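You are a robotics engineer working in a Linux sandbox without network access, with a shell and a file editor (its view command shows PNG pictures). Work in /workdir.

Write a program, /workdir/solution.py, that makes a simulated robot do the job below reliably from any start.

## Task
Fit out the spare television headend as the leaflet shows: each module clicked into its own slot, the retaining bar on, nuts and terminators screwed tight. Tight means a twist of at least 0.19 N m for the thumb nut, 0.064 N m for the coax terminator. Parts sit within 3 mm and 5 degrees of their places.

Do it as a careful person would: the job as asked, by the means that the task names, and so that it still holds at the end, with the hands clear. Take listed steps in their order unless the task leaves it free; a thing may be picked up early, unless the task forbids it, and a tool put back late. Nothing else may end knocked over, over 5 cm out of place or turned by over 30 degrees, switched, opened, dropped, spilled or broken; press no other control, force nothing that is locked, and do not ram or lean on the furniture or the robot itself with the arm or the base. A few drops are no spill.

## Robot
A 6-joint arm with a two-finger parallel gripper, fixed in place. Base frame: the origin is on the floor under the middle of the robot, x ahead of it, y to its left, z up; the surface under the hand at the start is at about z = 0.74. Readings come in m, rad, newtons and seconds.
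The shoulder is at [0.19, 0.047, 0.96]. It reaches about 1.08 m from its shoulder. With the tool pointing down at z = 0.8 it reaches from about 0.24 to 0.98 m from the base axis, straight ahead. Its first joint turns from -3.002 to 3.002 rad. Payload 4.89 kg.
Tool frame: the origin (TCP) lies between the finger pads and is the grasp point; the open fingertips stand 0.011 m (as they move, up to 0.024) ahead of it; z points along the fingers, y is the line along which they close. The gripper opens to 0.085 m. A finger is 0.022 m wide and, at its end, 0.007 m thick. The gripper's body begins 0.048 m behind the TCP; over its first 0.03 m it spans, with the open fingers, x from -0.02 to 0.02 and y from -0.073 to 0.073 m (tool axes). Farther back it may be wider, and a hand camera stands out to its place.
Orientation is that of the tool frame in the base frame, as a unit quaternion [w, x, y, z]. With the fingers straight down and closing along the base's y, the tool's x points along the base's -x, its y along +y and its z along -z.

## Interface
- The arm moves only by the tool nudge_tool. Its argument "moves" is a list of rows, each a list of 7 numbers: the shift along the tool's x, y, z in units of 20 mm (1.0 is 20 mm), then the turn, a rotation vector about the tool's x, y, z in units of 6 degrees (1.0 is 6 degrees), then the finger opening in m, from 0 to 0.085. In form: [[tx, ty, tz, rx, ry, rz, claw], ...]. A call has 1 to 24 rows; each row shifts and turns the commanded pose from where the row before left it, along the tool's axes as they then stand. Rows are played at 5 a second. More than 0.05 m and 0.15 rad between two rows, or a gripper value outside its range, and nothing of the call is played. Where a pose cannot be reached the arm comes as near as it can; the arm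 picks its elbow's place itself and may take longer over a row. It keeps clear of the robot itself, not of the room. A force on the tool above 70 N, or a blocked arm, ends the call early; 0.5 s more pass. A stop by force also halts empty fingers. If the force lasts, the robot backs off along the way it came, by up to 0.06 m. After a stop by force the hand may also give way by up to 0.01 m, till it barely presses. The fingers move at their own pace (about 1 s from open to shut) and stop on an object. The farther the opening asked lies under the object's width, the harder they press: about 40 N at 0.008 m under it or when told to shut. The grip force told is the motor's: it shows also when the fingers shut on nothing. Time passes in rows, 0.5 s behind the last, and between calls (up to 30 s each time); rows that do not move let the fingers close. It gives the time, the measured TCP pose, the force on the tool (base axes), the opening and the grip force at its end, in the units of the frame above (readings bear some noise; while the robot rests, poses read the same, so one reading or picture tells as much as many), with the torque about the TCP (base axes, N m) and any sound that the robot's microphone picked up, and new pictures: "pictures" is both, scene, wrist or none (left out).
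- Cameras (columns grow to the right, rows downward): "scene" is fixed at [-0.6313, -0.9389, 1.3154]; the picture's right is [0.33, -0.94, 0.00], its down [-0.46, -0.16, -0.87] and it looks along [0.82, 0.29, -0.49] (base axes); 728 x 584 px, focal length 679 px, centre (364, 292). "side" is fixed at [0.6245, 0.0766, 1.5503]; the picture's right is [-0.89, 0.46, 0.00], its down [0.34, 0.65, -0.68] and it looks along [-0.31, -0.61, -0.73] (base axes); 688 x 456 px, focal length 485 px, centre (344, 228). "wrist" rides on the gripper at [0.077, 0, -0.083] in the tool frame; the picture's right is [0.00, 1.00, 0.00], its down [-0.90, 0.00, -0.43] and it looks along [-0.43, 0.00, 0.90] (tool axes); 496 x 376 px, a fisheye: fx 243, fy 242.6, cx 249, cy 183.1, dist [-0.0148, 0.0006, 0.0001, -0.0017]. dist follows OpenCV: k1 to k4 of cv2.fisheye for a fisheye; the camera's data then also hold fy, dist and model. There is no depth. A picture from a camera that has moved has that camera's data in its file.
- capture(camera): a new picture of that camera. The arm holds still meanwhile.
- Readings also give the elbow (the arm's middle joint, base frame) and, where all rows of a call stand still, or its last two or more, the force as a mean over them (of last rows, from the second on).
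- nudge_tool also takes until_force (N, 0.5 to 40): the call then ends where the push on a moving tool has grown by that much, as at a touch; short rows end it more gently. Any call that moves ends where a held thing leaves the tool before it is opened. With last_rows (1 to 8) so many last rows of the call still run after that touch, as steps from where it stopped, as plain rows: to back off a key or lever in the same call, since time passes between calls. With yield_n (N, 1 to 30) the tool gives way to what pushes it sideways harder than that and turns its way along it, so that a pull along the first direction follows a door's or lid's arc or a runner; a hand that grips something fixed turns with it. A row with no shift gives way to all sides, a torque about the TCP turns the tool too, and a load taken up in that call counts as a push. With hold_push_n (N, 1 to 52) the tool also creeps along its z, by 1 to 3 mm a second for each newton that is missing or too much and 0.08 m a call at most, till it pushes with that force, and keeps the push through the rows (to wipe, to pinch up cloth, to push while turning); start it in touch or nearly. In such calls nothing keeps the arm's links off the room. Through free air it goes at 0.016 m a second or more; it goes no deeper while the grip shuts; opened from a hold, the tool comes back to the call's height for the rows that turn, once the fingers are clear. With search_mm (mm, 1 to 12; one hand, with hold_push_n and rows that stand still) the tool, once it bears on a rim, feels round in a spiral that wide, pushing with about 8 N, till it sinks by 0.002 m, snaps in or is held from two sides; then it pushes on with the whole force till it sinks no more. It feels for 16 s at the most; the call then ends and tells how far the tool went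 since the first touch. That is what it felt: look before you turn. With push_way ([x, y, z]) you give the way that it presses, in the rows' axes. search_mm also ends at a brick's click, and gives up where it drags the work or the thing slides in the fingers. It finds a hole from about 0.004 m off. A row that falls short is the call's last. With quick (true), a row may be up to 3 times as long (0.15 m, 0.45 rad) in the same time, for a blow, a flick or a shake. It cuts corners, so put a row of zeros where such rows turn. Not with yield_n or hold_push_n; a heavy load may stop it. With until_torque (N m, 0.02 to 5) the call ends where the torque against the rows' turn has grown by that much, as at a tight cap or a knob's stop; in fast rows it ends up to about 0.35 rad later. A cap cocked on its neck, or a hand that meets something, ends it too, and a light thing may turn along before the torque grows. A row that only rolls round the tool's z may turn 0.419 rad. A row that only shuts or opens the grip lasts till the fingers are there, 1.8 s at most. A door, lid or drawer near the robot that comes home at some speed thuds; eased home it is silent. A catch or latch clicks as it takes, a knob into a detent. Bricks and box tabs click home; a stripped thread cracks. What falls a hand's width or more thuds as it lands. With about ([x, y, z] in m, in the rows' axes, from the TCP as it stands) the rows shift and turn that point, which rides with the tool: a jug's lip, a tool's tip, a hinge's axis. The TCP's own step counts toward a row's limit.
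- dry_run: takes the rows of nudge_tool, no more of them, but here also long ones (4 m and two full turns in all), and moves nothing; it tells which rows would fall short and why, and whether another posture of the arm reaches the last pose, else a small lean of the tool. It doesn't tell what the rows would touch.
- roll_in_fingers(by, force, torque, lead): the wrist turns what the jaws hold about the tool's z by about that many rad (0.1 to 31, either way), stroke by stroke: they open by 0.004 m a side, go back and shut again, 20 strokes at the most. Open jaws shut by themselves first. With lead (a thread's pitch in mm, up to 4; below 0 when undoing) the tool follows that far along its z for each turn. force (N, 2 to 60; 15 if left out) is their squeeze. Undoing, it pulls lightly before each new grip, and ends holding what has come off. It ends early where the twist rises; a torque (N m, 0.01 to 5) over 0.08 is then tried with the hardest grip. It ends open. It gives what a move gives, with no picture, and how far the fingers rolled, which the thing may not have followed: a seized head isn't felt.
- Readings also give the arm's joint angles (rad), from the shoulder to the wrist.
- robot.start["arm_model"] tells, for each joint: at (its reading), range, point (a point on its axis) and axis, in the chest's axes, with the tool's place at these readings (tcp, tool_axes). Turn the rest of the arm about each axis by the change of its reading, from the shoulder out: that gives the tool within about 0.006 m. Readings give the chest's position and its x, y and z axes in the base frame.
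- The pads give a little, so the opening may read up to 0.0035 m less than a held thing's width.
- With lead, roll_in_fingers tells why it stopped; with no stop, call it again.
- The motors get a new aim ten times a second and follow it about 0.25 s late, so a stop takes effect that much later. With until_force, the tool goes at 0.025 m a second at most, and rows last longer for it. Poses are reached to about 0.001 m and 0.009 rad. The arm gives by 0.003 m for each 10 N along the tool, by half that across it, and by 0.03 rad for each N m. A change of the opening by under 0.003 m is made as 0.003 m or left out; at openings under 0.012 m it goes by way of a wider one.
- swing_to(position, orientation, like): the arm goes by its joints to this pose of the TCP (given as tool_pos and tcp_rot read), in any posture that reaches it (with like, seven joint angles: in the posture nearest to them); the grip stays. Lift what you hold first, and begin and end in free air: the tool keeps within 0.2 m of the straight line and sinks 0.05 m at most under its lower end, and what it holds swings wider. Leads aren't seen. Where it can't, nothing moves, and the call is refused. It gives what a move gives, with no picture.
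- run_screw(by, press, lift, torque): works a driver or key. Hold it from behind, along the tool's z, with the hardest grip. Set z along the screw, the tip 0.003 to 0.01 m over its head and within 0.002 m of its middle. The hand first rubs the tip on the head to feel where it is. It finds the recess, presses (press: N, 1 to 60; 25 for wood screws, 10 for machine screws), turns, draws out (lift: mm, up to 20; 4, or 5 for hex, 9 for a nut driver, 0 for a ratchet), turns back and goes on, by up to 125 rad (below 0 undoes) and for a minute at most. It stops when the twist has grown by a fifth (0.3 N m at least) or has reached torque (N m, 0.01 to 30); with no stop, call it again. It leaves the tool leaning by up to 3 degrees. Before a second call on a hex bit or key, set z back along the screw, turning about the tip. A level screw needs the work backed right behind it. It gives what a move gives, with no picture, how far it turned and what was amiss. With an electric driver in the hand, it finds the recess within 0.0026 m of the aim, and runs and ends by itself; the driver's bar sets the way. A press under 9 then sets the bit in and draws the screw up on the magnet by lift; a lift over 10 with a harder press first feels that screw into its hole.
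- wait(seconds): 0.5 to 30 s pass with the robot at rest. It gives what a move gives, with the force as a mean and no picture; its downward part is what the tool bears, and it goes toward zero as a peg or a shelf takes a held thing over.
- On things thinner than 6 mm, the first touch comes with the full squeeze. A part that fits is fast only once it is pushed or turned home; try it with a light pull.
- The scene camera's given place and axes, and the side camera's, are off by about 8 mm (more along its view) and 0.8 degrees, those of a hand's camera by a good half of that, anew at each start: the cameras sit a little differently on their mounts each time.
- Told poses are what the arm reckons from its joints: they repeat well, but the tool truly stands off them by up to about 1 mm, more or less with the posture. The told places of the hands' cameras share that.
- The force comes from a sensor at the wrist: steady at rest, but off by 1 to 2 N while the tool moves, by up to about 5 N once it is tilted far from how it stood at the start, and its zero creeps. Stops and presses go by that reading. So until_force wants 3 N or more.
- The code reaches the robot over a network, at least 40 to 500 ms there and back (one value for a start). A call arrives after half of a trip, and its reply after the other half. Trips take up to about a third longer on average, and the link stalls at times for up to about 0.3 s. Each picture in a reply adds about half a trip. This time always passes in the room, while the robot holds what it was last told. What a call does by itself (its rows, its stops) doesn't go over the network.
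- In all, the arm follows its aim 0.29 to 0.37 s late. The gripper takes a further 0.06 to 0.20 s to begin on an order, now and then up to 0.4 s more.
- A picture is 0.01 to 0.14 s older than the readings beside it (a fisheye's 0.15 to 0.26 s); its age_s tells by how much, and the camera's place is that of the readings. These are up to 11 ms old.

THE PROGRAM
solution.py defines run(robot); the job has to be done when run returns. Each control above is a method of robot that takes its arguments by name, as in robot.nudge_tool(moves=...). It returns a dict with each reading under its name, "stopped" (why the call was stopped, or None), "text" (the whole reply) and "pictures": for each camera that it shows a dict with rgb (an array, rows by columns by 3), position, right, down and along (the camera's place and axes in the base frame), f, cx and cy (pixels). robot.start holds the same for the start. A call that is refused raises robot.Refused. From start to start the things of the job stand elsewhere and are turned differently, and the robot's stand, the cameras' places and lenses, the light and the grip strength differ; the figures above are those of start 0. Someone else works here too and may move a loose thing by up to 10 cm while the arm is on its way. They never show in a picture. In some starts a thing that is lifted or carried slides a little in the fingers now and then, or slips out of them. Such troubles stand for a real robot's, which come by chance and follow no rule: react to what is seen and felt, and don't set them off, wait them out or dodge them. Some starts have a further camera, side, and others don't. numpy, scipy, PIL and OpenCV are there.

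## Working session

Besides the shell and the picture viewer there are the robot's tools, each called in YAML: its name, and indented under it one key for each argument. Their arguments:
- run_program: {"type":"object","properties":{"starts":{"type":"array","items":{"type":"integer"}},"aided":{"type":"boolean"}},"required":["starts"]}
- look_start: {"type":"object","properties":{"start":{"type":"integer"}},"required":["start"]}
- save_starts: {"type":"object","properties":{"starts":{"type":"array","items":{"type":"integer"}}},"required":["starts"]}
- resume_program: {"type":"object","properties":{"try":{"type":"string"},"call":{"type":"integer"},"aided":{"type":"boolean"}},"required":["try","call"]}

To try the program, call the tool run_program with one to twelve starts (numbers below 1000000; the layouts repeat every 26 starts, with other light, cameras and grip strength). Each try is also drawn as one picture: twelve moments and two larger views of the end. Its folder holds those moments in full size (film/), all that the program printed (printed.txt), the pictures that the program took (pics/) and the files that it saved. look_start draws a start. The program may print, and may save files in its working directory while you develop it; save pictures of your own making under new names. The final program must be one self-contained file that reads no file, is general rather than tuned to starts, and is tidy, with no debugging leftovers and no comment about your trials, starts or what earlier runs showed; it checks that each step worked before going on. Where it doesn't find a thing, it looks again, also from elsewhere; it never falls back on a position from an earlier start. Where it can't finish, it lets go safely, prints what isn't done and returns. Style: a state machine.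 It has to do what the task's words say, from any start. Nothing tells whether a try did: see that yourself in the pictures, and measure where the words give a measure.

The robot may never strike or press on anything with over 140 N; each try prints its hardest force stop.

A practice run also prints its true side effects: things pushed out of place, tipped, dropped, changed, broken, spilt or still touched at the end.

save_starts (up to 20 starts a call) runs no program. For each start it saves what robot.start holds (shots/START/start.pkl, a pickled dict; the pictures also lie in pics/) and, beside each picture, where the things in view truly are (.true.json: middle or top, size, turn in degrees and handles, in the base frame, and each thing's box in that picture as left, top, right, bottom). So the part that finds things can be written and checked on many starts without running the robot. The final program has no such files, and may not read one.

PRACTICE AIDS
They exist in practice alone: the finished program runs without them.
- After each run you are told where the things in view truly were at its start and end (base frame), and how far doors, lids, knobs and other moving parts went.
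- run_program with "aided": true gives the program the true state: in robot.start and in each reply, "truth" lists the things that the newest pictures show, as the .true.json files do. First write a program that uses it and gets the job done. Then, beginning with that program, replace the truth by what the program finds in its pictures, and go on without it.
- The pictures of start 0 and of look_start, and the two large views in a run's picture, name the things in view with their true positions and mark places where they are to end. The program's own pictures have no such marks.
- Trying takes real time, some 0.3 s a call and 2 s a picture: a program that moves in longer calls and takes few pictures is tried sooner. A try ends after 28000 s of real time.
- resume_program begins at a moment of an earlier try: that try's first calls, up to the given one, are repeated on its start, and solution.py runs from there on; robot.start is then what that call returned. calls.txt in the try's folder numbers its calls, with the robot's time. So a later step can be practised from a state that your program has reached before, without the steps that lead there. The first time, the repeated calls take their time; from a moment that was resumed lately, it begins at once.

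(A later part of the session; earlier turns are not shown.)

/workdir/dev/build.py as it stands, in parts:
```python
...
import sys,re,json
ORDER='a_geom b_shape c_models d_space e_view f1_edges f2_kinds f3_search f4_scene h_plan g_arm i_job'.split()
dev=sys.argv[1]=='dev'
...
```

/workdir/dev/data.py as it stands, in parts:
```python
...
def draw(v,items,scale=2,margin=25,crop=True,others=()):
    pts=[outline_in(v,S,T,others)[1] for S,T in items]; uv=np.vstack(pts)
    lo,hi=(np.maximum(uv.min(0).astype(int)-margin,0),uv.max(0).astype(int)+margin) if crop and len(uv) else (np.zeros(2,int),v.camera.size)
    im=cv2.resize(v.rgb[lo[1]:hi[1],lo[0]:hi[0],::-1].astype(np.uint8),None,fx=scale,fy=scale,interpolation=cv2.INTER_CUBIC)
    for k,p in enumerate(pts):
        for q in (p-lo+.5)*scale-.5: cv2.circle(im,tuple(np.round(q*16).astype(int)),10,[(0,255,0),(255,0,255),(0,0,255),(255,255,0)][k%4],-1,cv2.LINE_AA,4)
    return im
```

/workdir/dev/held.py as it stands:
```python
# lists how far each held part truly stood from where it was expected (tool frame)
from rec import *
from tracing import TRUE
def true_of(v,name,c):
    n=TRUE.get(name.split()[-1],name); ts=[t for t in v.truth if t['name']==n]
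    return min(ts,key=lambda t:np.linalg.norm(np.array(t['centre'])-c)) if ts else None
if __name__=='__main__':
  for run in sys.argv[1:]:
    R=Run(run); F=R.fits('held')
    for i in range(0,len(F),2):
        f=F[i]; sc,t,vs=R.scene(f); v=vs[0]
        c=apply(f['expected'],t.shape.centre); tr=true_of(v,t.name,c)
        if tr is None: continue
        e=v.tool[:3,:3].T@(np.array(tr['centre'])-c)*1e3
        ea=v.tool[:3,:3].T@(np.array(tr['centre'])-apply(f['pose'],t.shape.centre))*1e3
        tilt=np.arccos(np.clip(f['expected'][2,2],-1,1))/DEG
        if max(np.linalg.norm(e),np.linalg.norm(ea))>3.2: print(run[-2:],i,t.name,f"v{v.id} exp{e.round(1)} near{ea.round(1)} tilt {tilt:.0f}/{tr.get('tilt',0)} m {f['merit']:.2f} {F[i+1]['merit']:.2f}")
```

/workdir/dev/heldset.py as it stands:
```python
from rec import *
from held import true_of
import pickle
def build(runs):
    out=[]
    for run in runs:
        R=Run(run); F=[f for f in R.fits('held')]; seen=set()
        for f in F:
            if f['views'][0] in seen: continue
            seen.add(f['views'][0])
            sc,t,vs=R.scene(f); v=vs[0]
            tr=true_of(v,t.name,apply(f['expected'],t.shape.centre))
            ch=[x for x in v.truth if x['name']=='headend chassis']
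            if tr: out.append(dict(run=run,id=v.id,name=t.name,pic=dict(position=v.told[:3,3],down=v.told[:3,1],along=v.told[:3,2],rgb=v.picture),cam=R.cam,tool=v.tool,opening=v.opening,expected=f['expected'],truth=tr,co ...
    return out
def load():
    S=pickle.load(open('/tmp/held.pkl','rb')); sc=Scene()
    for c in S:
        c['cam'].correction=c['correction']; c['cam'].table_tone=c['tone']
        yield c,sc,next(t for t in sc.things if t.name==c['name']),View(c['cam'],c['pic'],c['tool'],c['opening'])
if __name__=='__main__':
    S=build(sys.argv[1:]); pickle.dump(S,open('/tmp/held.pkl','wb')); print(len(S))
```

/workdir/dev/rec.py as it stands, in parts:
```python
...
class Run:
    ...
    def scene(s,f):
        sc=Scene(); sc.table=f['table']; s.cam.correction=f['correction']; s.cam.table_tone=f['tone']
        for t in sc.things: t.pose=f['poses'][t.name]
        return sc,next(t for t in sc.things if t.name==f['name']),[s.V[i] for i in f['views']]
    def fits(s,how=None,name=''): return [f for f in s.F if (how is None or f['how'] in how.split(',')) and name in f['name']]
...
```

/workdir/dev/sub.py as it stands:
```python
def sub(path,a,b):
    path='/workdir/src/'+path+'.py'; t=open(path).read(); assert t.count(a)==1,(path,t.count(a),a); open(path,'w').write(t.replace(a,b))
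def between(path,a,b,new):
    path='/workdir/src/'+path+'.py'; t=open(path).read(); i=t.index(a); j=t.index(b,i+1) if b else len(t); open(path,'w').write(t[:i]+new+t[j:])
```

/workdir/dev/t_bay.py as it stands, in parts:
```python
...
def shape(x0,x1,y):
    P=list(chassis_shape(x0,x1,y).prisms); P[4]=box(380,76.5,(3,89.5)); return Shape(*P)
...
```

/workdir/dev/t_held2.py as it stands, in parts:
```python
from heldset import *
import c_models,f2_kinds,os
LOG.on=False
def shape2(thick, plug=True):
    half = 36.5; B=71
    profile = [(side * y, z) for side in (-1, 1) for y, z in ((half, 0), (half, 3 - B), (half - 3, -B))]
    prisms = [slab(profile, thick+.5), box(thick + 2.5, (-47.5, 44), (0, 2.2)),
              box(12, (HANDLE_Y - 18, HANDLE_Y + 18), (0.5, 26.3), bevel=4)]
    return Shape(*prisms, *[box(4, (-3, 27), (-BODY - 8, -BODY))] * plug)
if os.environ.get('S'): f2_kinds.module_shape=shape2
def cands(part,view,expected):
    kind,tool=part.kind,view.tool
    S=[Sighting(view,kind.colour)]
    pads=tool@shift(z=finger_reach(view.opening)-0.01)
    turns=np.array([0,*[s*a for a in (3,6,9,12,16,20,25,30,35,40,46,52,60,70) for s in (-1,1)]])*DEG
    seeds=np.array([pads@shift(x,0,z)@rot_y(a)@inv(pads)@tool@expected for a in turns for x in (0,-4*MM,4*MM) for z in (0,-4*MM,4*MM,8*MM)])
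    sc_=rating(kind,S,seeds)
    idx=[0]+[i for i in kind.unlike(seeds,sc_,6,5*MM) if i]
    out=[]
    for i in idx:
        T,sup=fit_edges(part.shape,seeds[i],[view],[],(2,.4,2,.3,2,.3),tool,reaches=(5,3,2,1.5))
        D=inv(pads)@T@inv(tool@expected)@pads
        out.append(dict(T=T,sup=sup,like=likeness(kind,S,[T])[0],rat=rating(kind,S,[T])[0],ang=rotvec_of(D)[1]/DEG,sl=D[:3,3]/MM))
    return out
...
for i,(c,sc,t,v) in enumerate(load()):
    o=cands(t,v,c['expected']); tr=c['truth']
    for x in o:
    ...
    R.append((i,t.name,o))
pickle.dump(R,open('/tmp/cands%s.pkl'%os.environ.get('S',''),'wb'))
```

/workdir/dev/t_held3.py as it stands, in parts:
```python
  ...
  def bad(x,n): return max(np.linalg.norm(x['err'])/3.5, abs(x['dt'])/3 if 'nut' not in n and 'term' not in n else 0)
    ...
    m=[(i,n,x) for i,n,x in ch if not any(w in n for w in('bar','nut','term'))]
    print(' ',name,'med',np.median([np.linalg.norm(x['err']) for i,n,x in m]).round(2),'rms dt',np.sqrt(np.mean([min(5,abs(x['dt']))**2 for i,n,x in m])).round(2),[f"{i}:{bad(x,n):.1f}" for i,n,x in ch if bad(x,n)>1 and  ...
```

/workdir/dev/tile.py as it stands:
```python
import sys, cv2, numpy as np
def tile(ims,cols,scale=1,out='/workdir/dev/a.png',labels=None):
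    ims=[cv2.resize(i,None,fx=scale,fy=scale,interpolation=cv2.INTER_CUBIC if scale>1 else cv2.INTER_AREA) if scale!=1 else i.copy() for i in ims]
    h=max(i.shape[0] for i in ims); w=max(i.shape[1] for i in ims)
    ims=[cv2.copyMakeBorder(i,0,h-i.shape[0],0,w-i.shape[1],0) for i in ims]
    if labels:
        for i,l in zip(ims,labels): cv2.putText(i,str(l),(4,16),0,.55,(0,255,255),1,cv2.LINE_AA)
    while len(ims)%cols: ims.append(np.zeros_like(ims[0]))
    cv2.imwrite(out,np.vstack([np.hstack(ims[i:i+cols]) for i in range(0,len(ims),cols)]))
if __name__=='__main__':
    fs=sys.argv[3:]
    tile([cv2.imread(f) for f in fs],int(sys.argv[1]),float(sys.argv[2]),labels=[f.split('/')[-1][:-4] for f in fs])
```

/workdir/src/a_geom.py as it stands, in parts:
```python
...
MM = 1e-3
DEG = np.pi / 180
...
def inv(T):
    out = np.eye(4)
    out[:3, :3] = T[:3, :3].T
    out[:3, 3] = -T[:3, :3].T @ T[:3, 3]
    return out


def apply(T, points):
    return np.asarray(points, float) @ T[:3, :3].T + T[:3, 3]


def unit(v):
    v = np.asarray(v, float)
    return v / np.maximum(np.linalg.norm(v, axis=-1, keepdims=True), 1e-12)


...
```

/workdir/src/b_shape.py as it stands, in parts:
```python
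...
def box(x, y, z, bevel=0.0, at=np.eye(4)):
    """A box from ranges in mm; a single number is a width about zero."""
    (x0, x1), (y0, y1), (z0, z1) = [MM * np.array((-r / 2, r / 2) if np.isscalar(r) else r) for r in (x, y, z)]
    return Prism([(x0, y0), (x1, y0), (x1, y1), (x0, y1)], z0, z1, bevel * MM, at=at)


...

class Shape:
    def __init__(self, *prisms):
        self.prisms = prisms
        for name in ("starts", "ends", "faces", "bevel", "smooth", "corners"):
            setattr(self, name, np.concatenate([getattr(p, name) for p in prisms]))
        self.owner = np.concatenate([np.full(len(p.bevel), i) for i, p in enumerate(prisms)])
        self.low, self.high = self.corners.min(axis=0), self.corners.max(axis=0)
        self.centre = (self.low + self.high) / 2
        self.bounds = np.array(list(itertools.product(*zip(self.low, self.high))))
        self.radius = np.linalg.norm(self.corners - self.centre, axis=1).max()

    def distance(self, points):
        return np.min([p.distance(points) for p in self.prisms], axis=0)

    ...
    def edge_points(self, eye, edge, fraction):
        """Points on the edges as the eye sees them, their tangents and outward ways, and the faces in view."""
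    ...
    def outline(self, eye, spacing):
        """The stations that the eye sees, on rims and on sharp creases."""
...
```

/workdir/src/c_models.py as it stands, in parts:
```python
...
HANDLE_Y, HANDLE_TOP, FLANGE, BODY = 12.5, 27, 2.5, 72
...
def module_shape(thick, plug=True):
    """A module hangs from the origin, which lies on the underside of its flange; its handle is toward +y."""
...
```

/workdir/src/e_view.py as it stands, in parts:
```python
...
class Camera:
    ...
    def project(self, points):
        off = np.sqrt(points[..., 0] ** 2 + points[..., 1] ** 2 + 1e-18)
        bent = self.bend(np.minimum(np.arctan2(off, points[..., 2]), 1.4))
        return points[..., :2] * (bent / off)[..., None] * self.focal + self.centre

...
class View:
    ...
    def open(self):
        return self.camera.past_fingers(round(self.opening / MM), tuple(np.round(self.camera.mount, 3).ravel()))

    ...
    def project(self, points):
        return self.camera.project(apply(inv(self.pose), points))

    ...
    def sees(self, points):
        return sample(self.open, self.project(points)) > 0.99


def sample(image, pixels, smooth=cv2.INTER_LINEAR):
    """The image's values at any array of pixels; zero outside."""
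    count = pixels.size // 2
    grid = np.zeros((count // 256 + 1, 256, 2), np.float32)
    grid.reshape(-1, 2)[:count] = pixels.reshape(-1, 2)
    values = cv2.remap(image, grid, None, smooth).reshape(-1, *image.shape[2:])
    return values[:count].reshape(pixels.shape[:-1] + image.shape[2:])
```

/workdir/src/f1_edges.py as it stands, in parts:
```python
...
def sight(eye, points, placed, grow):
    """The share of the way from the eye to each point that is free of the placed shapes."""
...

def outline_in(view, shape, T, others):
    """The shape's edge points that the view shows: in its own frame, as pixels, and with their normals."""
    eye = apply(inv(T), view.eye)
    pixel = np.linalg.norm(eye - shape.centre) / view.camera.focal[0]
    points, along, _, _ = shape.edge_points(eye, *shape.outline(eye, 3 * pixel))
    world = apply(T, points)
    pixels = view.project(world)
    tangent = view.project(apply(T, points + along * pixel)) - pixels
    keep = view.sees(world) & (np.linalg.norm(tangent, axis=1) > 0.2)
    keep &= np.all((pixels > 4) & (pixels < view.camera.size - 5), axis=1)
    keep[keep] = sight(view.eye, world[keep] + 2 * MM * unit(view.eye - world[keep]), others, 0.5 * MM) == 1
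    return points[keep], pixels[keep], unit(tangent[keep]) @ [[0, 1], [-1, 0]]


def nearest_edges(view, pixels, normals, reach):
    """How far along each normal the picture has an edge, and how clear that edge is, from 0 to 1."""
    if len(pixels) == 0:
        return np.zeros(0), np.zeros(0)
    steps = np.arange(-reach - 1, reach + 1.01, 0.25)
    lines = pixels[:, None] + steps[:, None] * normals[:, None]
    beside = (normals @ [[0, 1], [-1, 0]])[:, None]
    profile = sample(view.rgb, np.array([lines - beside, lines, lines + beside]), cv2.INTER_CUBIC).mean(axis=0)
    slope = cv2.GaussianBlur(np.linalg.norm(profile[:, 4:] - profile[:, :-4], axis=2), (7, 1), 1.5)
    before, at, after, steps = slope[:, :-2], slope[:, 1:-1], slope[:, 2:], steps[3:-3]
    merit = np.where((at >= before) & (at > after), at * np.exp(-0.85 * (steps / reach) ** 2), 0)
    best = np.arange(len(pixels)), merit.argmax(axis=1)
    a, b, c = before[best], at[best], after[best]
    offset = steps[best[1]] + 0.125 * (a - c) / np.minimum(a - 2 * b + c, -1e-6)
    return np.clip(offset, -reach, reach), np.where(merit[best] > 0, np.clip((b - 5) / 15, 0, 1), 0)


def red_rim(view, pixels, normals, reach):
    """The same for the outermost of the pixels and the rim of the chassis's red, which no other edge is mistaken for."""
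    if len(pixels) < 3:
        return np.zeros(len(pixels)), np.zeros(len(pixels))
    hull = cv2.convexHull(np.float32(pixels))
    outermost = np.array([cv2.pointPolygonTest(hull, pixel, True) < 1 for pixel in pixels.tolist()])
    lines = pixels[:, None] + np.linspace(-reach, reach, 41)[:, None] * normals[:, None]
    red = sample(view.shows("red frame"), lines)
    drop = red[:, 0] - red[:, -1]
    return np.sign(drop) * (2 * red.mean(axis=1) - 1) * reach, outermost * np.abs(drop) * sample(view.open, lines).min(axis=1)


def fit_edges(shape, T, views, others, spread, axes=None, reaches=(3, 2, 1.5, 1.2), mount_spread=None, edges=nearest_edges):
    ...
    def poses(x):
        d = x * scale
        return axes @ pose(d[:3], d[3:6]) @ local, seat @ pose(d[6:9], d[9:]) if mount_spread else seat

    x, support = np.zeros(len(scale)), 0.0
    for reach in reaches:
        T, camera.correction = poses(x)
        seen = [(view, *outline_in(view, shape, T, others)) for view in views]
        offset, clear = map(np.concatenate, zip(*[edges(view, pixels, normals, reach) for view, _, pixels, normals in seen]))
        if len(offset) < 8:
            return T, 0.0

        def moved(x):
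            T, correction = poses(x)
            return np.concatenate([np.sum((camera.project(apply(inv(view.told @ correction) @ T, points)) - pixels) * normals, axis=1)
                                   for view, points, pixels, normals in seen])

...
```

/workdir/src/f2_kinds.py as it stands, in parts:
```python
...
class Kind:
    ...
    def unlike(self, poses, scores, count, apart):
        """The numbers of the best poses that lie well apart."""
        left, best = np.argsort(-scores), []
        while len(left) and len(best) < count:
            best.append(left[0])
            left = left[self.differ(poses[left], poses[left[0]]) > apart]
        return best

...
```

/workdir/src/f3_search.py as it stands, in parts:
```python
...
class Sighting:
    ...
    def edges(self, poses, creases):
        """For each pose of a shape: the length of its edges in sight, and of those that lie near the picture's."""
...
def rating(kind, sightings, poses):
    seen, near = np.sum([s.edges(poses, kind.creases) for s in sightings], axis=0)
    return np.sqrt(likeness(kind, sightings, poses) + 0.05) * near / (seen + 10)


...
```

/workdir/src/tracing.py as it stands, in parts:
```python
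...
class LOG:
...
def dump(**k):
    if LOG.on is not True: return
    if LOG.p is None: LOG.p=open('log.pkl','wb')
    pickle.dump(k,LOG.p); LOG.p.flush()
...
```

```bash
cd /workdir/dev && sed -i "s/o=cands(t,v,c\['expected'\])/o=cands(t,v,inv(v.tool)@c['expected'])/" t_held2.py && (OMP_NUM_THREADS=1 python t_held2.py & OMP_NUM_THREADS=1 S=1 python t_held2.py; wait) 2>&1 | tail -5; python t_held3.py | tr -d "'," | cut -c1-230
```

```text
 134 oracle bad [] mean sup 0.693
  near med 1.81 rms dt 2.29 [8:1.2 21:15.9 42:13.5 43:13.6 44:13.5 45:13.6 46:13.6 79:1.4 82:1.1 85:9.9 86:10.0 87:10.3 88:10.1 89:10.3 90:10.2 97:8.5 98:8.6 99:8.6 100:8.6 101:8.6 102:1.9 110:9.2 111:9.2 112:9.3 115:1.1 116:1.1 1
  sup med 1.79 rms dt 1.64 [0:11.9 6:10.4 8:8.7 10:1.8 19:2.0 25:1.6 35:1.8 40:2.2 52:2.2 63:1.5 74:2.1 75:2.2 79:1.3 80:1.5 82:1.6 88:1.1 103:1.2 115:1.1 120:1.0 121:1.1 122:1.2 125:9.7 126:10.3 132:1.8 143:1.7 147:9.5 152:4.4 16
  sl med 1.94 rms dt 1.82 [0:11.9 8:8.7 10:1.8 19:2.0 21:8.1 22:23.8 24:10.4 35:1.8 38:1.8 40:2.2 48:1.6 50:1.7 52:2.2 63:1.5 72:1.2 74:2.1 75:2.2 77:2.0 79:1.3 80:1.5 82:1.6 88:1.1 89:1.2 92:1.8 103:1.2 115:1.1 120:1.0 121:1.1 12
  rat med 1.9 rms dt 1.75 [8:11.5 24:6.4 30:1.5 38:1.8 48:1.6 50:1.7 57:1.6 58:5.2 63:1.5 71:1.6 72:1.2 74:2.1 75:2.8 77:2.1 103:1.2 120:1.0 121:1.1 142:1.0 143:1.7 144:2.2 147:9.5 167:1.5 168:1.2 169:1.2 170:2.6 172:1.3 173:2.1 1
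  sl2 med 1.76 rms dt 1.67 [0:11.9 8:8.7 10:1.8 19:2.0 21:8.1 22:23.8 24:10.4 35:1.8 48:1.6 52:2.2 63:1.5 72:1.2 74:2.1 75:2.2 77:2.0 79:1.3 80:1.5 82:1.6 88:1.1 89:1.2 103:1.2 115:1.1 120:1.0 121:1.1 126:10.3 132:1.8 141:2.4 143:
  sl3 med 1.73 rms dt 1.36 [19:2.0 24:10.4 35:1.8 38:1.8 48:1.6 52:2.2 63:1.5 72:1.2 74:2.1 75:2.2 77:2.0 80:1.5 88:1.1 89:1.2 103:1.2 115:1.1 120:1.0 121:1.1 126:10.3 132:1.8 141:2.4 143:1.7 144:2.2 147:9.5 152:4.4 170:2.6 172:1.
  sl4 med 1.68 rms dt 1.07 [48:1.6 63:1.5 72:1.2 75:2.2 77:2.0 80:1.5 88:1.1 89:1.2 103:1.2 115:1.1 120:1.0 121:1.1 132:1.8 141:1.5 144:2.2 170:2.6 172:1.3 184:1.7 185:1.4 198:1.4 199:2.2 200:1.4 204:2.5 207:2.3 211:2.6]
  sl5 med 1.71 rms dt 1.31 [8:8.7 48:1.6 50:1.7 52:2.2 63:1.5 72:1.2 74:2.1 75:2.2 79:1.3 80:1.5 88:1.1 103:1.2 115:1.1 120:1.0 121:1.1 132:1.8 142:1.0 143:1.7 152:4.4 167:1.5 168:1.2 170:2.6 172:1.3 185:1.4 198:1.4 200:1.4 202:1.
1 134 oracle bad [63 65 66 116 185] mean sup 0.755
  near med 1.99 rms dt 2.25 [21:15.8 42:13.3 43:13.1 44:13.0 45:13.4 46:13.4 63:1.0 65:1.0 66:1.1 85:9.8 86:9.8 87:10.2 88:9.8 89:10.2 90:10.2 97:8.5 98:8.3 99:8.4 100:8.4 101:8.3 102:2.0 110:9.3 111:9.3 112:9.3 115:1.5 116:1.2 18
  sup med 1.93 rms dt 1.51 [0:12.6 8:15.7 10:1.5 19:2.0 20:1.4 35:1.8 43:1.0 44:1.0 46:1.0 50:1.5 52:2.2 63:1.0 65:1.0 66:1.1 74:2.1 75:2.2 116:1.1 120:1.0 121:1.1 122:1.2 132:1.9 133:12.3 143:1.7 167:1.5 170:2.6 172:1.3 182:1.5 1
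  sl med 2.05 rms dt 2.0 [0:1.5 3:10.6 8:15.7 10:1.5 19:2.0 20:1.4 24:10.5 30:1.4 35:1.8 43:1.0 44:1.1 46:1.0 50:1.9 52:2.2 63:1.8 65:1.2 66:1.3 72:1.2 74:2.1 75:2.2 77:2.0 93:4.9 106:5.3 116:1.1 120:1.0 121:1.1 132:1.9 141:2.4 14
  rat med 2.29 rms dt 1.92 [1:1.9 24:10.5 30:1.5 39:4.5 41:1.1 43:1.0 44:1.1 46:1.0 50:1.6 58:5.3 63:1.4 65:1.0 66:1.2 71:1.6 72:1.2 74:2.1 75:2.8 77:2.1 78:1.3 92:1.0 93:8.6 96:1.0 106:5.3 116:1.1 120:1.0 121:1.1 142:1.0 143:1.7 
  sl2 med 2.02 rms dt 1.84 [0:1.5 8:15.7 10:1.5 19:2.0 20:1.4 24:10.5 30:1.4 35:1.8 43:1.0 44:1.1 46:1.0 50:1.9 52:2.2 63:1.8 65:1.0 66:1.1 72:1.2 74:2.1 75:2.2 77:2.0 93:4.9 116:1.1 120:1.0 121:1.1 132:1.9 141:2.4 143:1.7 144:2.2
  sl3 med 2.01 rms dt 1.9 [0:1.5 8:15.7 10:1.5 19:2.0 20:1.4 24:10.5 30:1.4 35:1.8 43:1.0 44:1.1 46:1.0 50:1.9 52:2.2 63:1.8 65:1.2 66:1.3 72:1.2 74:2.1 75:2.2 77:2.0 93:5.0 116:1.1 120:1.0 121:1.1 132:1.9 141:2.4 143:1.7 144:2.2 
  sl4 med 1.93 rms dt 1.59 [0:1.5 20:1.4 30:1.4 43:1.0 44:1.0 46:1.0 50:1.9 63:1.8 65:1.2 66:1.3 72:1.2 75:2.2 77:2.0 116:1.1 120:1.0 121:1.1 132:1.9 141:1.5 144:2.2 170:2.6 172:1.3 182:1.5 183:1.1 184:1.3 185:1.4 186:1.3 198:1.4 
  sl5 med 1.95 rms dt 1.39 [0:1.5 43:1.0 44:1.1 46:1.0 50:1.6 52:2.2 63:1.0 65:1.0 66:1.1 72:1.2 74:2.1 75:2.2 116:1.1 120:1.0 121:1.1 132:1.9 142:1.0 143:1.7 167:1.5 168:1.2 170:2.6 172:1.3 182:1.5 183:1.1 184:1.3 185:1.4 198:1.4
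```

```bash
cd /workdir/dev && cat > t_vent.py <<'E'
from rec import *
LOG.on=False
ims=[];lab=[]
for run in ('015_start29','015_start33','015_start35'):
    R=Run(run)
    for name,th in (('power',44),('filler',22),('fan',34)):
        f=R.fits('level',name)[0]; sc,t,vs=R.scene(f); v=vs[0]; T=f['pose']; side=np.sign(T[2,0])
        y,z=np.meshgrid(np.arange(-55,55,.25),np.arange(32,-85,-.25))
        P=np.dstack([0*y+side*th/2,y,z])*MM
        im=sample(v.rgb,v.project(apply(T,P)),cv2.INTER_CUBIC)
        g=im.mean(2); col=g[:,(abs(y[0])<12)].mean(1); zz=z[:,0]
        m=[zz[i] for i in range(8,len(zz)-8) if col[i]==col[i-8:i+9].min() and col[i]<0.75*col[i-8:i+9].max() and -68<zz[i]<-4]
        ends=[]
        for zi in m:
            row=g[np.argmin(abs(zz-zi))]; ref=np.median(g[np.argmin(abs(zz-zi-3.5))][abs(y[0])<25]); d=y[0][(row<(ref+row[220])/2)&(abs(y[0])<33)]; ends.append((d.min(),d.max()))
        print(run[-2:],name,side,m,np.mean(ends,0) if ends else '')
        ims.append(np.clip(im*(1.8 if name=='filler' else 1),0,255).astype(np.uint8)[...,::-1]); lab.append(name)
tile(ims,5,0.7,labels=lab)
E
OMP_NUM_THREADS=1 python t_vent.py
```

```text
29 power 1.0 [np.float64(-20.0), np.float64(-27.0), np.float64(-34.0), np.float64(-41.0), np.float64(-48.0), np.float64(-54.75)] [-21.875  21.333]
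29 filler 1.0 [] 
29 fan 1.0 [np.float64(-20.75), np.float64(-27.75), np.float64(-34.75), np.float64(-41.5), np.float64(-48.5), np.float64(-55.5)] [-21.875  21.792]
33 power 1.0 [np.float64(-20.75), np.float64(-27.75), np.float64(-34.75), np.float64(-41.5), np.float64(-48.5), np.float64(-55.5)] [-21.708  21.542]
33 filler 1.0 [] 
33 fan 1.0 [np.float64(-20.25), np.float64(-27.0), np.float64(-34.0), np.float64(-41.0), np.float64(-48.0), np.float64(-55.0)] [-21.167  27.542]
35 power 1.0 [np.float64(-20.5), np.float64(-27.5), np.float64(-34.5), np.float64(-41.25), np.float64(-48.25), np.float64(-55.25)] [-21.708  21.958]
35 filler 1.0 [] 
35 fan 1.0 [np.float64(-20.75), np.float64(-27.75), np.float64(-34.5), np.float64(-41.5), np.float64(-48.5), np.float64(-55.25)] [-21.792  21.75 ]
```

View /workdir/dev/a.png

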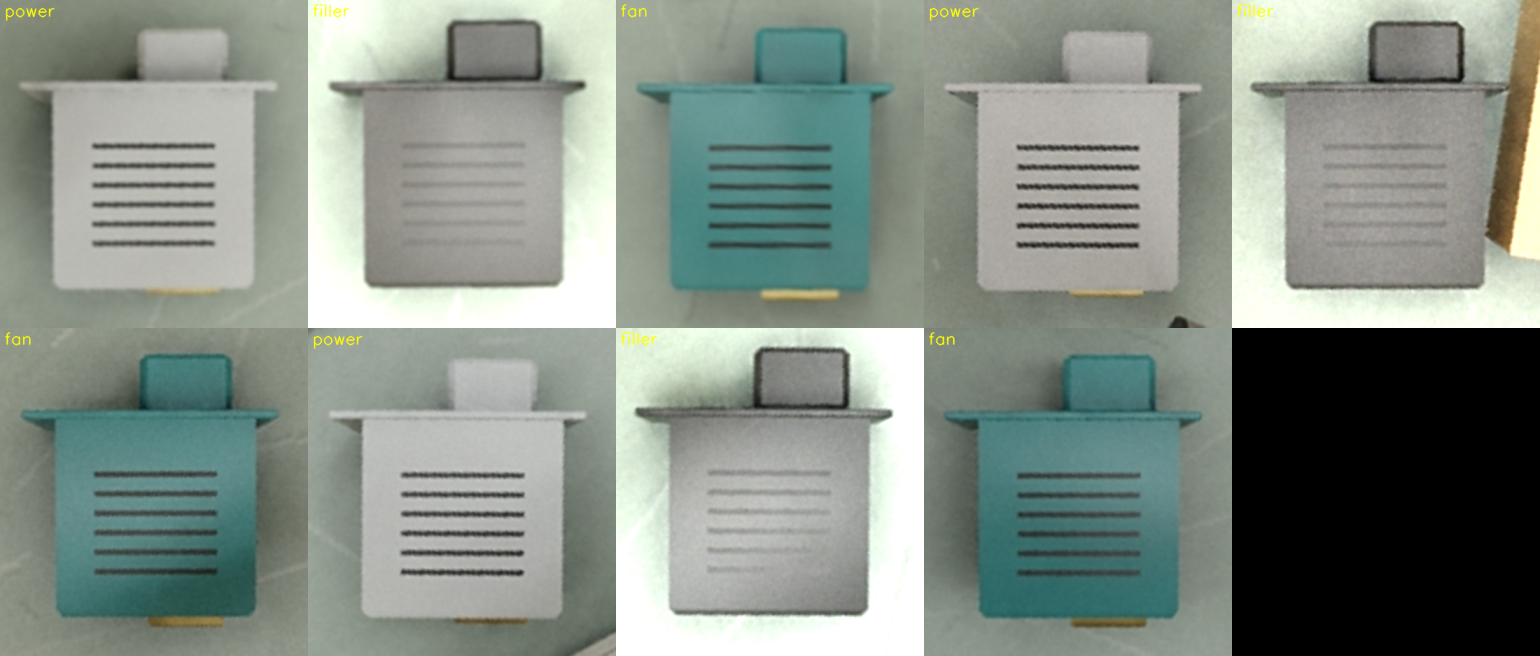

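```bash
cd /workdir/dev && cp -r ../src /tmp/src_before_vents && python - <<'E'
from sub import *
sub('b_shape','''class Shape:
    def __init__(self, *prisms):
        self.prisms = prisms
''','''class Shape:
    """`grooves` are points on dark lines of the surface, each with the line's way and the surface's normal."""

    def __init__(self, *prisms, grooves=()):
        self.prisms, self.grooves = prisms, np.reshape(grooves, (-1, 3, 3))
''')
sub('c_models','''    return Shape(*prisms, *[box(4, (-3, 27), (-BODY - 8, -BODY))] * plug)''',
'''    vents = [(np.array([side * thick / 2, y, -20.5 - 7 * k]) * MM, (0, 1, 0), (side, 0, 0))
             for side in (-1, 1) for y in range(-18, 19, 4) for k in range(6)]
    return Shape(*prisms, *[box(4, (-3, 27), (-BODY - 8, -BODY))] * plug, grooves=vents)''')
between('f1_edges','def outline_in','def red_rim','''def outline_in(view, shape, T, others):
    """The points of the shape's edges that the view shows: in its own frame, as pixels, their normals, and which are grooves."""
    eye = apply(inv(T), view.eye)
    pixel = np.linalg.norm(eye - shape.centre) / view.camera.focal[0]
    points, along, _, _ = shape.edge_points(eye, *shape.outline(eye, 3 * pixel))
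    grooves = shape.grooves[np.sum(unit(eye - shape.grooves[:, 0]) * shape.grooves[:, 2], axis=1) > pixel / (1.7 * MM)]
    grooves = grooves[sight(eye, grooves[:, 0] + MM * grooves[:, 2], [(shape, np.eye(4))], MM / 2) == 1]
    dark = np.repeat([False, True], [len(points), len(grooves)])
    points, along = np.vstack([points, grooves[:, 0]]), np.vstack([along, grooves[:, 1]])
    world = apply(T, points)
    pixels = view.project(world)
    tangent = view.project(apply(T, points + along * pixel)) - pixels
    keep = view.sees(world) & (np.linalg.norm(tangent, axis=1) > 0.2)
    keep &= np.all((pixels > 4) & (pixels < view.camera.size - 5), axis=1)
    keep[keep] = sight(view.eye, world[keep] + 2 * MM * unit(view.eye - world[keep]), others, 0.5 * MM) == 1
    return points[keep], pixels[keep], unit(tangent[keep]) @ [[0, 1], [-1, 0]], dark[keep]


def nearest_edges(view, pixels, normals, dark, reach):
    """How far along each normal the picture has an edge, or a dark line, and how clear that is, from 0 to 1."""
    if len(pixels) == 0:
        return np.zeros(0), np.zeros(0)
    steps = np.arange(-reach - 2.5, reach + 2.51, 0.25)
    lines = pixels[:, None] + steps[:, None] * normals[:, None]
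    beside = (normals @ [[0, 1], [-1, 0]])[:, None]
    profile = sample(view.rgb, np.array([lines - beside, lines, lines + beside]), cv2.INTER_CUBIC).mean(axis=0)
    slope = np.linalg.norm(profile[:, 10:-6] - profile[:, 6:-10], axis=2)
    trough = np.sum(np.minimum(profile[:, 16:], profile[:, :-16]) - profile[:, 8:-8], axis=2) * 0.7
    slope = cv2.GaussianBlur(np.where(dark[:, None], trough, slope), (7, 1), 1.5)
    before, at, after, steps = slope[:, :-2], slope[:, 1:-1], slope[:, 2:], steps[9:-9]
    merit = np.where((at >= before) & (at > after), at * np.exp(-0.85 * (steps / reach) ** 2), 0)
    best = np.arange(len(pixels)), merit.argmax(axis=1)
    a, b, c = before[best], at[best], after[best]
    offset = steps[best[1]] + 0.125 * (a - c) / np.minimum(a - 2 * b + c, -1e-6)
    return np.clip(offset, -reach, reach), np.where(merit[best] > 0, np.clip((b - 5) / 15, 0, 1), 0)


''')
sub('f1_edges','def red_rim(view, pixels, normals, reach):','def red_rim(view, pixels, normals, _, reach):')
sub('f1_edges','''zip(*[edges(view, pixels, normals, reach) for view, _, pixels, normals in seen]))''','''zip(*[edges(view, *outline, reach) for view, _, *outline in seen]))''')
sub('f1_edges','for view, points, pixels, normals in seen])','for view, points, pixels, normals, _ in seen])')
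E
python - <<'E'
t=open('/workdir/dev/t_held2.py').read()
t=t.replace("return Shape(*prisms, *[box(4, (-3, 27), (-BODY - 8, -BODY))] * plug)","return Shape(*prisms, *[box(4, (-3, 27), (-BODY - 8, -BODY))] * plug, grooves=c_models.module_shape(thick).grooves)").replace('half = 36.5; B=71','half = 36.3; B=71.5').replace('thick+.5','thick').replace("box(thick + 2.5, (-47.5, 44), (0, 2.2))","box(thick + 3, (-48, 44), (0, 2.5))").replace("(0.5, 26.3), bevel=4)","(0.5, 26.5), bevel=3.5)")
open('/workdir/dev/t_held2.py','w').write(t)
t=open('/workdir/dev/t_held3.py').read()
t=t.replace("[f\"{i}:{bad(x,n):.1f}\" for i,n,x in ch if bad(x,n)>1 and 'bar' not in n]","[f\"{i}:{bad(x,n):.1f}\" for i,n,x in m if bad(x,n)>1]")
open('/workdir/dev/t_held3.py','w').write(t)
E
(OMP_NUM_THREADS=1 python t_held2.py & OMP_NUM_THREADS=1 S=1 python t_held2.py; wait) 2>&1 | tail -5; python t_held3.py | tr -d "'," | cut -c1-200
```

```text
 134 oracle bad [] mean sup 0.696
  near med 1.73 rms dt 2.28 [21:15.9 42:13.5 43:13.6 44:13.5 45:13.6 46:13.6 79:1.4 82:1.0 85:9.9 86:10.0 87:10.3 88:10.1 89:10.3 90:10.2 97:8.5 98:8.6 99:8.6 100:8.6 101:8.6 102:2.5 110:9.2 111:9.2 1
  sup med 1.64 rms dt 1.81 [3:10.5 6:10.4 8:8.7 24:10.4 25:1.6 63:1.5 81:10.1 132:1.8 147:9.5 150:10.1 152:4.4 179:9.9 181:10.0 185:1.4 211:2.6]
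  sl med 1.67 rms dt 1.81 [8:11.5 10:4.2 21:8.1 22:23.8 24:10.4 25:1.6 48:1.6 50:1.7 63:1.5 92:1.7 132:1.8 147:9.5 152:4.4 178:23.6 185:1.4 209:20.4 211:2.6]
  rat med 1.77 rms dt 1.9 [8:11.5 22:23.8 24:6.4 30:1.5 38:1.6 48:1.6 50:1.7 58:5.2 63:1.5 93:4.9 103:1.2 134:2.5 147:9.5 177:10.0 178:23.2 183:1.3 184:1.8 185:1.5 209:20.4 211:2.6 215:5.3 216:1.5]
  sl2 med 1.63 rms dt 1.63 [8:11.5 21:8.1 22:23.8 24:10.4 25:1.6 48:1.6 63:1.5 132:1.8 147:9.5 152:4.4 178:23.6 185:1.4 211:2.6]
  sl3 med 1.57 rms dt 1.52 [8:11.5 10:4.2 24:10.4 48:1.6 63:1.5 132:1.8 147:9.5 152:4.4 185:1.4 211:2.6]
  sl4 med 1.56 rms dt 1.2 [48:1.6 63:1.5 132:1.8 184:1.5 185:1.4 211:2.6]
  sl5 med 1.57 rms dt 1.4 [8:8.7 48:1.6 50:1.7 63:1.5 132:1.8 152:4.4 185:1.4 211:2.6]
1 134 oracle bad [185] mean sup 0.731
  near med 1.95 rms dt 2.23 [21:15.8 42:13.5 43:13.3 44:13.2 45:13.5 46:13.3 79:1.3 82:1.0 85:9.9 86:9.9 87:10.3 88:10.2 89:10.3 90:10.2 97:8.5 98:8.2 99:8.3 100:8.3 101:8.2 102:2.3 110:9.3 111:9.2 11
  sup med 2.02 rms dt 1.67 [6:10.4 8:17.5 50:1.6 63:1.3 126:10.3 127:10.1 132:1.8 133:12.2 147:10.0 177:10.0 185:1.5 209:20.4 211:2.7]
  sl med 2.06 rms dt 2.03 [3:10.5 8:17.5 21:8.0 22:23.7 24:10.4 25:1.3 30:1.3 39:10.0 48:1.6 50:1.6 63:1.3 65:1.0 66:1.4 106:5.6 126:10.3 127:10.1 132:1.8 147:10.0 177:10.0 185:1.5 209:20.4 211:2.7 21
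  rat med 2.15 rms dt 1.79 [24:10.4 30:1.4 48:1.6 50:1.6 58:5.2 63:1.3 65:1.6 78:1.2 93:8.5 103:1.0 106:5.6 132:1.0 147:10.0 182:1.6 183:1.1 184:1.4 185:1.5 209:20.4 211:2.7 212:1.3 213:1.4 215:5.3 21
  sl2 med 1.98 rms dt 1.83 [8:17.5 21:8.0 24:10.4 25:1.3 30:1.3 39:10.0 48:1.6 50:1.6 63:1.3 106:5.6 126:10.3 132:1.8 147:10.0 177:10.0 185:1.5 209:20.4 211:2.7 212:1.5]
  sl3 med 1.95 rms dt 1.64 [8:17.5 24:10.4 25:1.3 30:1.3 48:1.6 50:1.6 63:1.3 65:1.0 106:5.6 126:10.3 132:1.8 147:10.0 185:1.5 211:2.7 212:1.5]
  sl4 med 1.92 rms dt 1.42 [25:1.3 30:1.2 48:1.6 50:1.6 63:1.3 65:1.0 132:1.8 147:10.0 183:1.2 185:1.5 211:2.7 212:1.5]
  sl5 med 1.94 rms dt 1.26 [30:1.3 50:1.6 63:1.3 132:1.8 185:1.5 209:20.4 211:2.7]
```

```bash
cd /workdir/dev && cat > t_held4.py <<'E'
from heldset import *
LOG.on=False
np.set_printoptions(precision=1)
R=pickle.load(open('/tmp/cands.pkl','rb')); want=list(map(int,sys.argv[1:])); ims=[];lab=[]
for i,(c,sc,t,v) in enumerate(load()):
    for x in R[i][2]: x['n']=len(outline_in(v,t.shape,x['T'],[])[0])
    if i in want:
        o=R[i][2]; print(i,t.name,'tilt',c['truth']['tilt'])
        for x in o[:5]: print(f"   sup{x['sup']:.2f} n{x['n']} like{x['like']:.2f} ang{x['ang']:.1f} sl{x['sl'][::2]} err{x['err']} dt{x['dt']:.1f}")
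        b=max(o,key=lambda x:np.sqrt(x['sup']*x['like'])-.008*np.linalg.norm(x['sl'])-.001*abs(x['ang']))
        ims.append(draw(v,[(t.shape,o[0]['T']),(t.shape,b['T'])],2.5,15)); lab.append(i)
pickle.dump(R,open('/tmp/cands.pkl','wb'))
tile(ims,3,1,labels=lab)
E
OMP_NUM_THREADS=1 python t_held4.py 48 63 132 184 185 211
```

```text
48 blank filler tilt 1
   sup0.76 n117 like0.65 ang0.8 sl[-1.1  0.6] err[ 2.5  0.7 -0. ] dt-0.2
   sup0.68 n87 like0.50 ang5.4 sl[-3.6  1.4] err[ 2.1  1.2 -2.8] dt4.4
   sup0.70 n88 like0.60 ang6.9 sl[-3.1  0.6] err[ 0.8  1.  -2.6] dt5.9
   sup0.55 n102 like0.68 ang-4.8 sl[0.2 2.5] err[4.4 1.  0.9] dt3.8
   sup0.74 n118 like0.72 ang0.4 sl[-3.   3.5] err[ 4.6  1.5 -2.7] dt-0.6
63 blank filler tilt 1
   sup0.74 n121 like0.74 ang0.5 sl[-1.1  0.5] err[ 1.4 -0.2  2.4] dt-0.5
   sup0.74 n93 like0.80 ang5.5 sl[-3.6  1.2] err[ 0.8  0.2 -0.4] dt4.4
   sup0.72 n93 like0.80 ang6.5 sl[-3.   0.1] err[-0.4 -0.1  0.3] dt5.4
   sup0.52 n103 like0.75 ang-4.7 sl[-0.1  2.2] err[3.4 0.  3.2] dt3.8
   sup0.51 n100 like0.77 ang-5.3 sl[-3.9  7.1] err[ 7.5 -0.2 -1.4] dt4.4
132 blank filler tilt 0
   sup0.77 n124 like0.76 ang0.3 sl[-0.8  0. ] err[ 1.9  0.1 -0.2] dt0.1
   sup0.90 n93 like0.74 ang5.8 sl[-3.4  0.6] err[ 1.   0.6 -3.2] dt5.5
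   sup0.70 n126 like0.77 ang0.6 sl[-2.   1.8] err[ 2.9  0.8 -2.1] dt0.4
   sup0.65 n110 like0.76 ang-3.7 sl[-0.1  2.4] err[ 3.6  0.6 -0.6] dt4.0
   sup0.58 n93 like0.74 ang6.8 sl[-3.7  1.1] err[ 0.7  0.7 -4. ] dt6.5
184 blank filler tilt 4
   sup0.48 n390 like0.58 ang0.6 sl[-1.   1.3] err[ 3.1  0.1 -4. ] dt-3.1
   sup0.45 n388 like0.57 ang2.9 sl[-3.1  3.3] err[ 3.9  0.1 -4.9] dt-0.8
   sup0.47 n389 like0.58 ang2.0 sl[-2.3  2.4] err[ 3.6  0.1 -4.5] dt-1.7
   sup0.46 n370 like0.56 ang6.6 sl[-2.1  1.7] err[ 0.8 -0.1 -1.3] dt2.9
   sup0.57 n394 like0.54 ang-4.6 sl[ 4.5 -3.1] err[ 1.  -0.1 -2. ] dt0.3
185 blank filler tilt 5
   sup0.24 n394 like0.47 ang-0.9 sl[ 1.8 -1.8] err[5.7 0.4 1.1] dt-4.3
   sup0.45 n396 like0.50 ang-0.2 sl[5.1 1.5] err[ 1.9  0.3 -1.8] dt-4.6
   sup0.29 n399 like0.50 ang5.0 sl[2.6 4.9] err[ 1.2  0.6 -2.7] dt0.3
   sup0.36 n390 like0.51 ang2.6 sl[2.5 5.4] err[ 2.7  0.6 -4.4] dt-2.1
   sup0.44 n395 like0.50 ang-0.3 sl[5.2 1.3] err[ 1.8  0.3 -1.6] dt-4.6
211 fan module tilt 89
   sup0.60 n143 like0.75 ang-2.7 sl[1.2 2.3] err[0.6 0.4 0.6] dt3.1
   sup0.55 n101 like0.79 ang15.4 sl[-3.4 -4.3] err[-5.4  0.1 -2.5] dt-14.9
   sup0.53 n105 like0.87 ang11.6 sl[-4.  -0.5] err[-2.4  0.3 -4.6] dt-11.2
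   sup0.66 n133 like0.89 ang6.1 sl[-5.   5.2] err[ 2.   0.3 -7.5] dt-5.7
   sup0.69 n125 like0.72 ang-4.3 sl[1.7 2.8] err[0.9 0.4 1.1] dt4.8
```

View /workdir/dev/a.png

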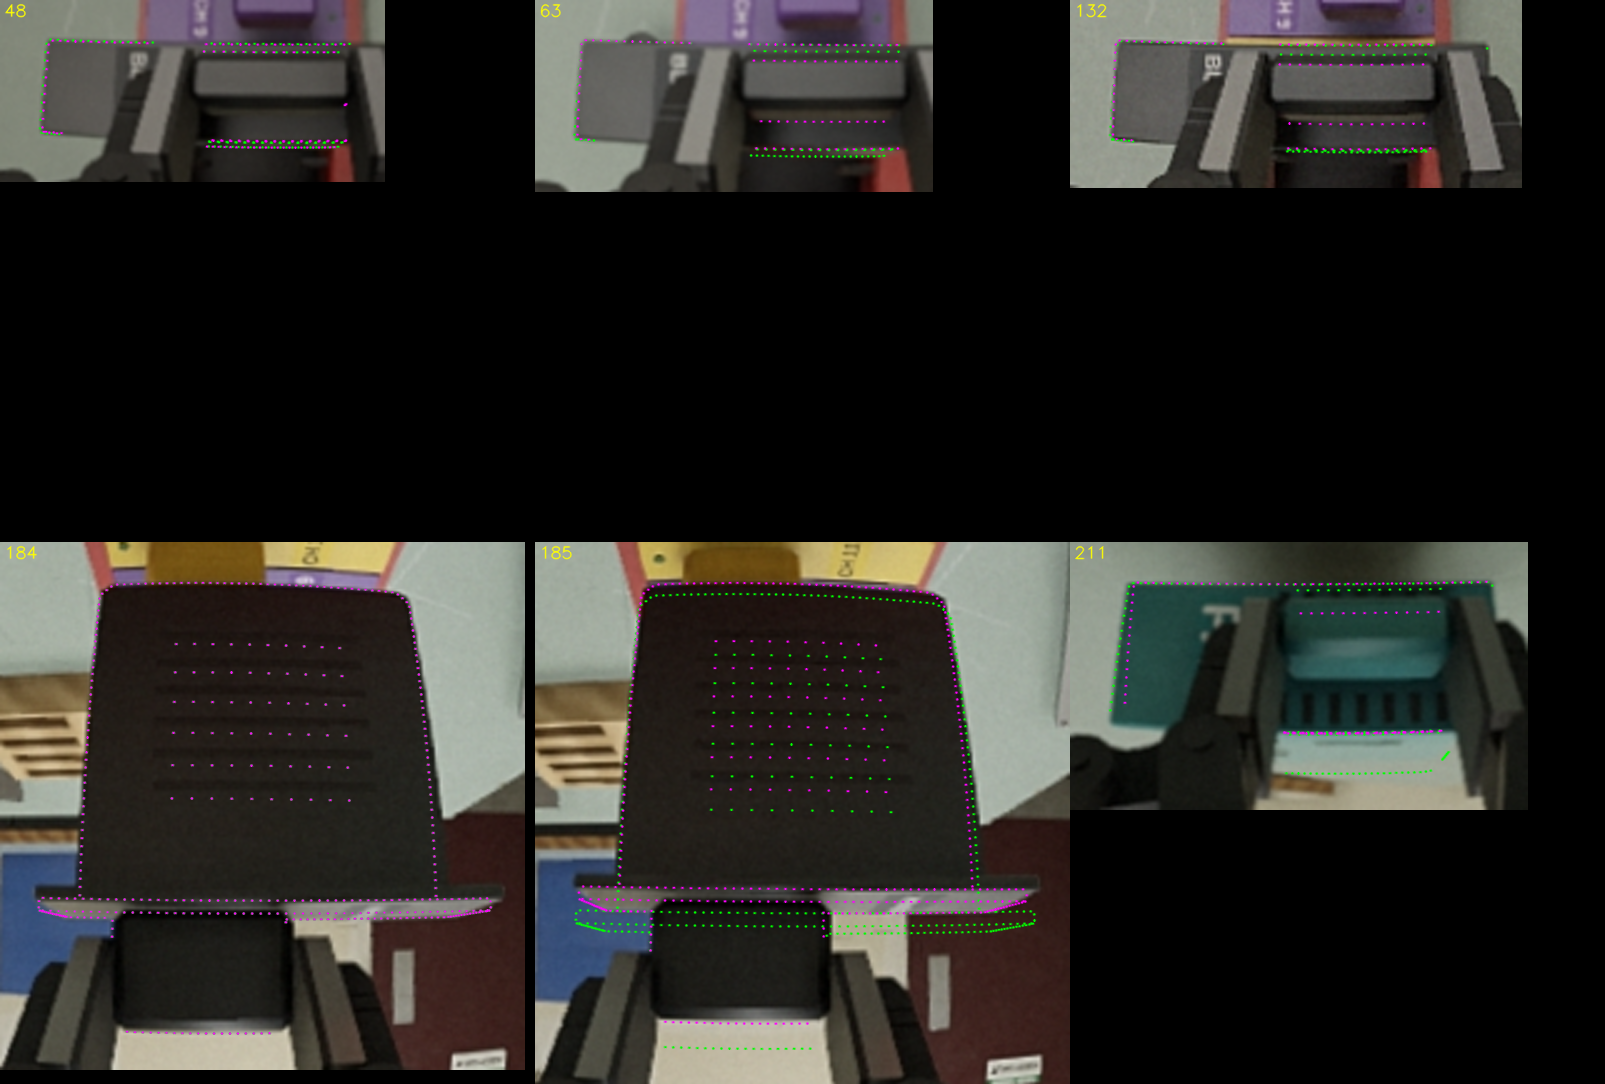

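```bash
cd /workdir/dev && python - <<'E'
t=open('/workdir/dev/t_held2.py').read()
t=t.replace("for x in (0,-4*MM,4*MM) for z in (0,-4*MM,4*MM,8*MM)])","for x in np.array([0,-3,3,-6,6,-9,9])*MM for z in np.array([0,-3,3,6,9])*MM])")
t=t.replace("sc_=rating(kind,S,seeds)","sc_=rating(kind,S,seeds)*np.array([1-.003*abs(a)/DEG-.008*np.hypot(x,z) for a in turns for x in (0,-3,3,-6,6,-9,9) for z in (0,-3,3,6,9)])")
t=t.replace("kind.unlike(seeds,sc_,6,5*MM)","kind.unlike(seeds,sc_,10,4*MM)")
t=t.replace("dict(T=T,","dict(T=T,n=len(outline_in(view,part.shape,T,[])[0]),")
t=t.replace("    o=cands(","    if i%2!=int(sys.argv[1]): continue\n    o=cands(").replace("os.environ.get('S',''),'wb'","sys.argv[1],'wb'")
open('/workdir/dev/t_held2.py','w').write(t)
E
time (OMP_NUM_THREADS=1 python t_held2.py 0 & OMP_NUM_THREADS=1 python t_held2.py 1; wait) 2>&1 | tail -5
cat > t_held3.py <<'E'
import pickle,numpy as np,sys,itertools
R=sorted(pickle.load(open('/tmp/cands0.pkl','rb'))+pickle.load(open('/tmp/cands1.pkl','rb')),key=lambda r:r[0])
def bad(x,n): return max(np.linalg.norm(x['err'])/3.5, abs(x['dt'])/3 if 'nut' not in n and 'term' not in n else 0)
def kind(n): return 'cap' if 'nut' in n or 'term' in n else 'bar' if 'bar' in n else 'mod'
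print('oracle',[i for i,n,o in R if min(bad(x,n) for x in o)>1 and kind(n)=='mod'])
res=[]
for pw,lk,ps,pa,near in itertools.product((0,.25,.5),(0,.25,.5),(.004,.01,.02),(0,.001,.003),(0,.04,.08,.15)):
    f=lambda x,k,n0:x['sup']*((x['n']+1)/n0)**pw*(x['like']+.05)**lk*np.exp(-ps*np.linalg.norm(x['sl'])-pa*abs(x['ang'])+near*(k==0))
    ch=[(i,n,o[max(range(len(o)),key=lambda k:f(o[k],k,1))]) for i,n,o in R]
    loss={K:np.mean([min(bad(x,n),4)**2 for i,n,x in ch if kind(n)==K]) for K in('mod','cap','bar')}
    res.append((loss['mod'],loss['cap'],loss['bar'],(pw,lk,ps,pa,near),[f"{i}:{bad(x,n):.1f}" for i,n,x in ch if bad(x,n)>1 and kind(n)=='mod']))
for r in sorted(res,key=lambda r:r[0])[:8]: print(np.round(r[:3],2),*r[3:])
print('near',[np.mean([min(bad(o[0],n),4)**2 for i,n,o in R if kind(n)==K]).round(2) for K in('mod','cap','bar')])
for r in sorted(res,key=lambda r:r[1])[:3]: print(np.round(r[:3],2),r[3])
E
python t_held3.py | tr -d "'" | cut -c1-200
```

```text
oracle [211]
[0.25 0.46 0.99] (0.25, 0, 0.02, 0.001, 0.15) [184:1.5, 211:1.0]
[0.25 0.45 0.99] (0.25, 0, 0.02, 0.003, 0.15) [184:1.5, 211:1.0]
[0.25 0.47 0.99] (0.25, 0.25, 0.02, 0, 0.15) [184:1.5, 211:1.0]
[0.25 0.46 0.99] (0.25, 0.25, 0.02, 0.001, 0.15) [184:1.5, 211:1.0]
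[0.25 0.46 0.99] (0.25, 0.25, 0.02, 0.003, 0.15) [184:1.5, 211:1.0]
[0.25 0.6  0.99] (0.25, 0, 0.02, 0.001, 0.08) [211:1.7]
[0.25 0.61 0.99] (0.25, 0, 0.02, 0.003, 0.04) [211:1.7]
[0.25 0.62 0.99] (0.25, 0, 0.02, 0.001, 0.04) [211:1.7]
near [np.float64(2.72), np.float64(0.17), np.float64(0.99)]
[0.37 0.43 0.99] (0.5, 0, 0.02, 0.003, 0.15)
[0.37 0.44 0.99] (0.5, 0.25, 0.02, 0.003, 0.15)
[0.4  0.45 0.99] (0, 0, 0.02, 0.003, 0.15)
real	1m12.764s
user	2m18.377s
sys	0m2.723s
```

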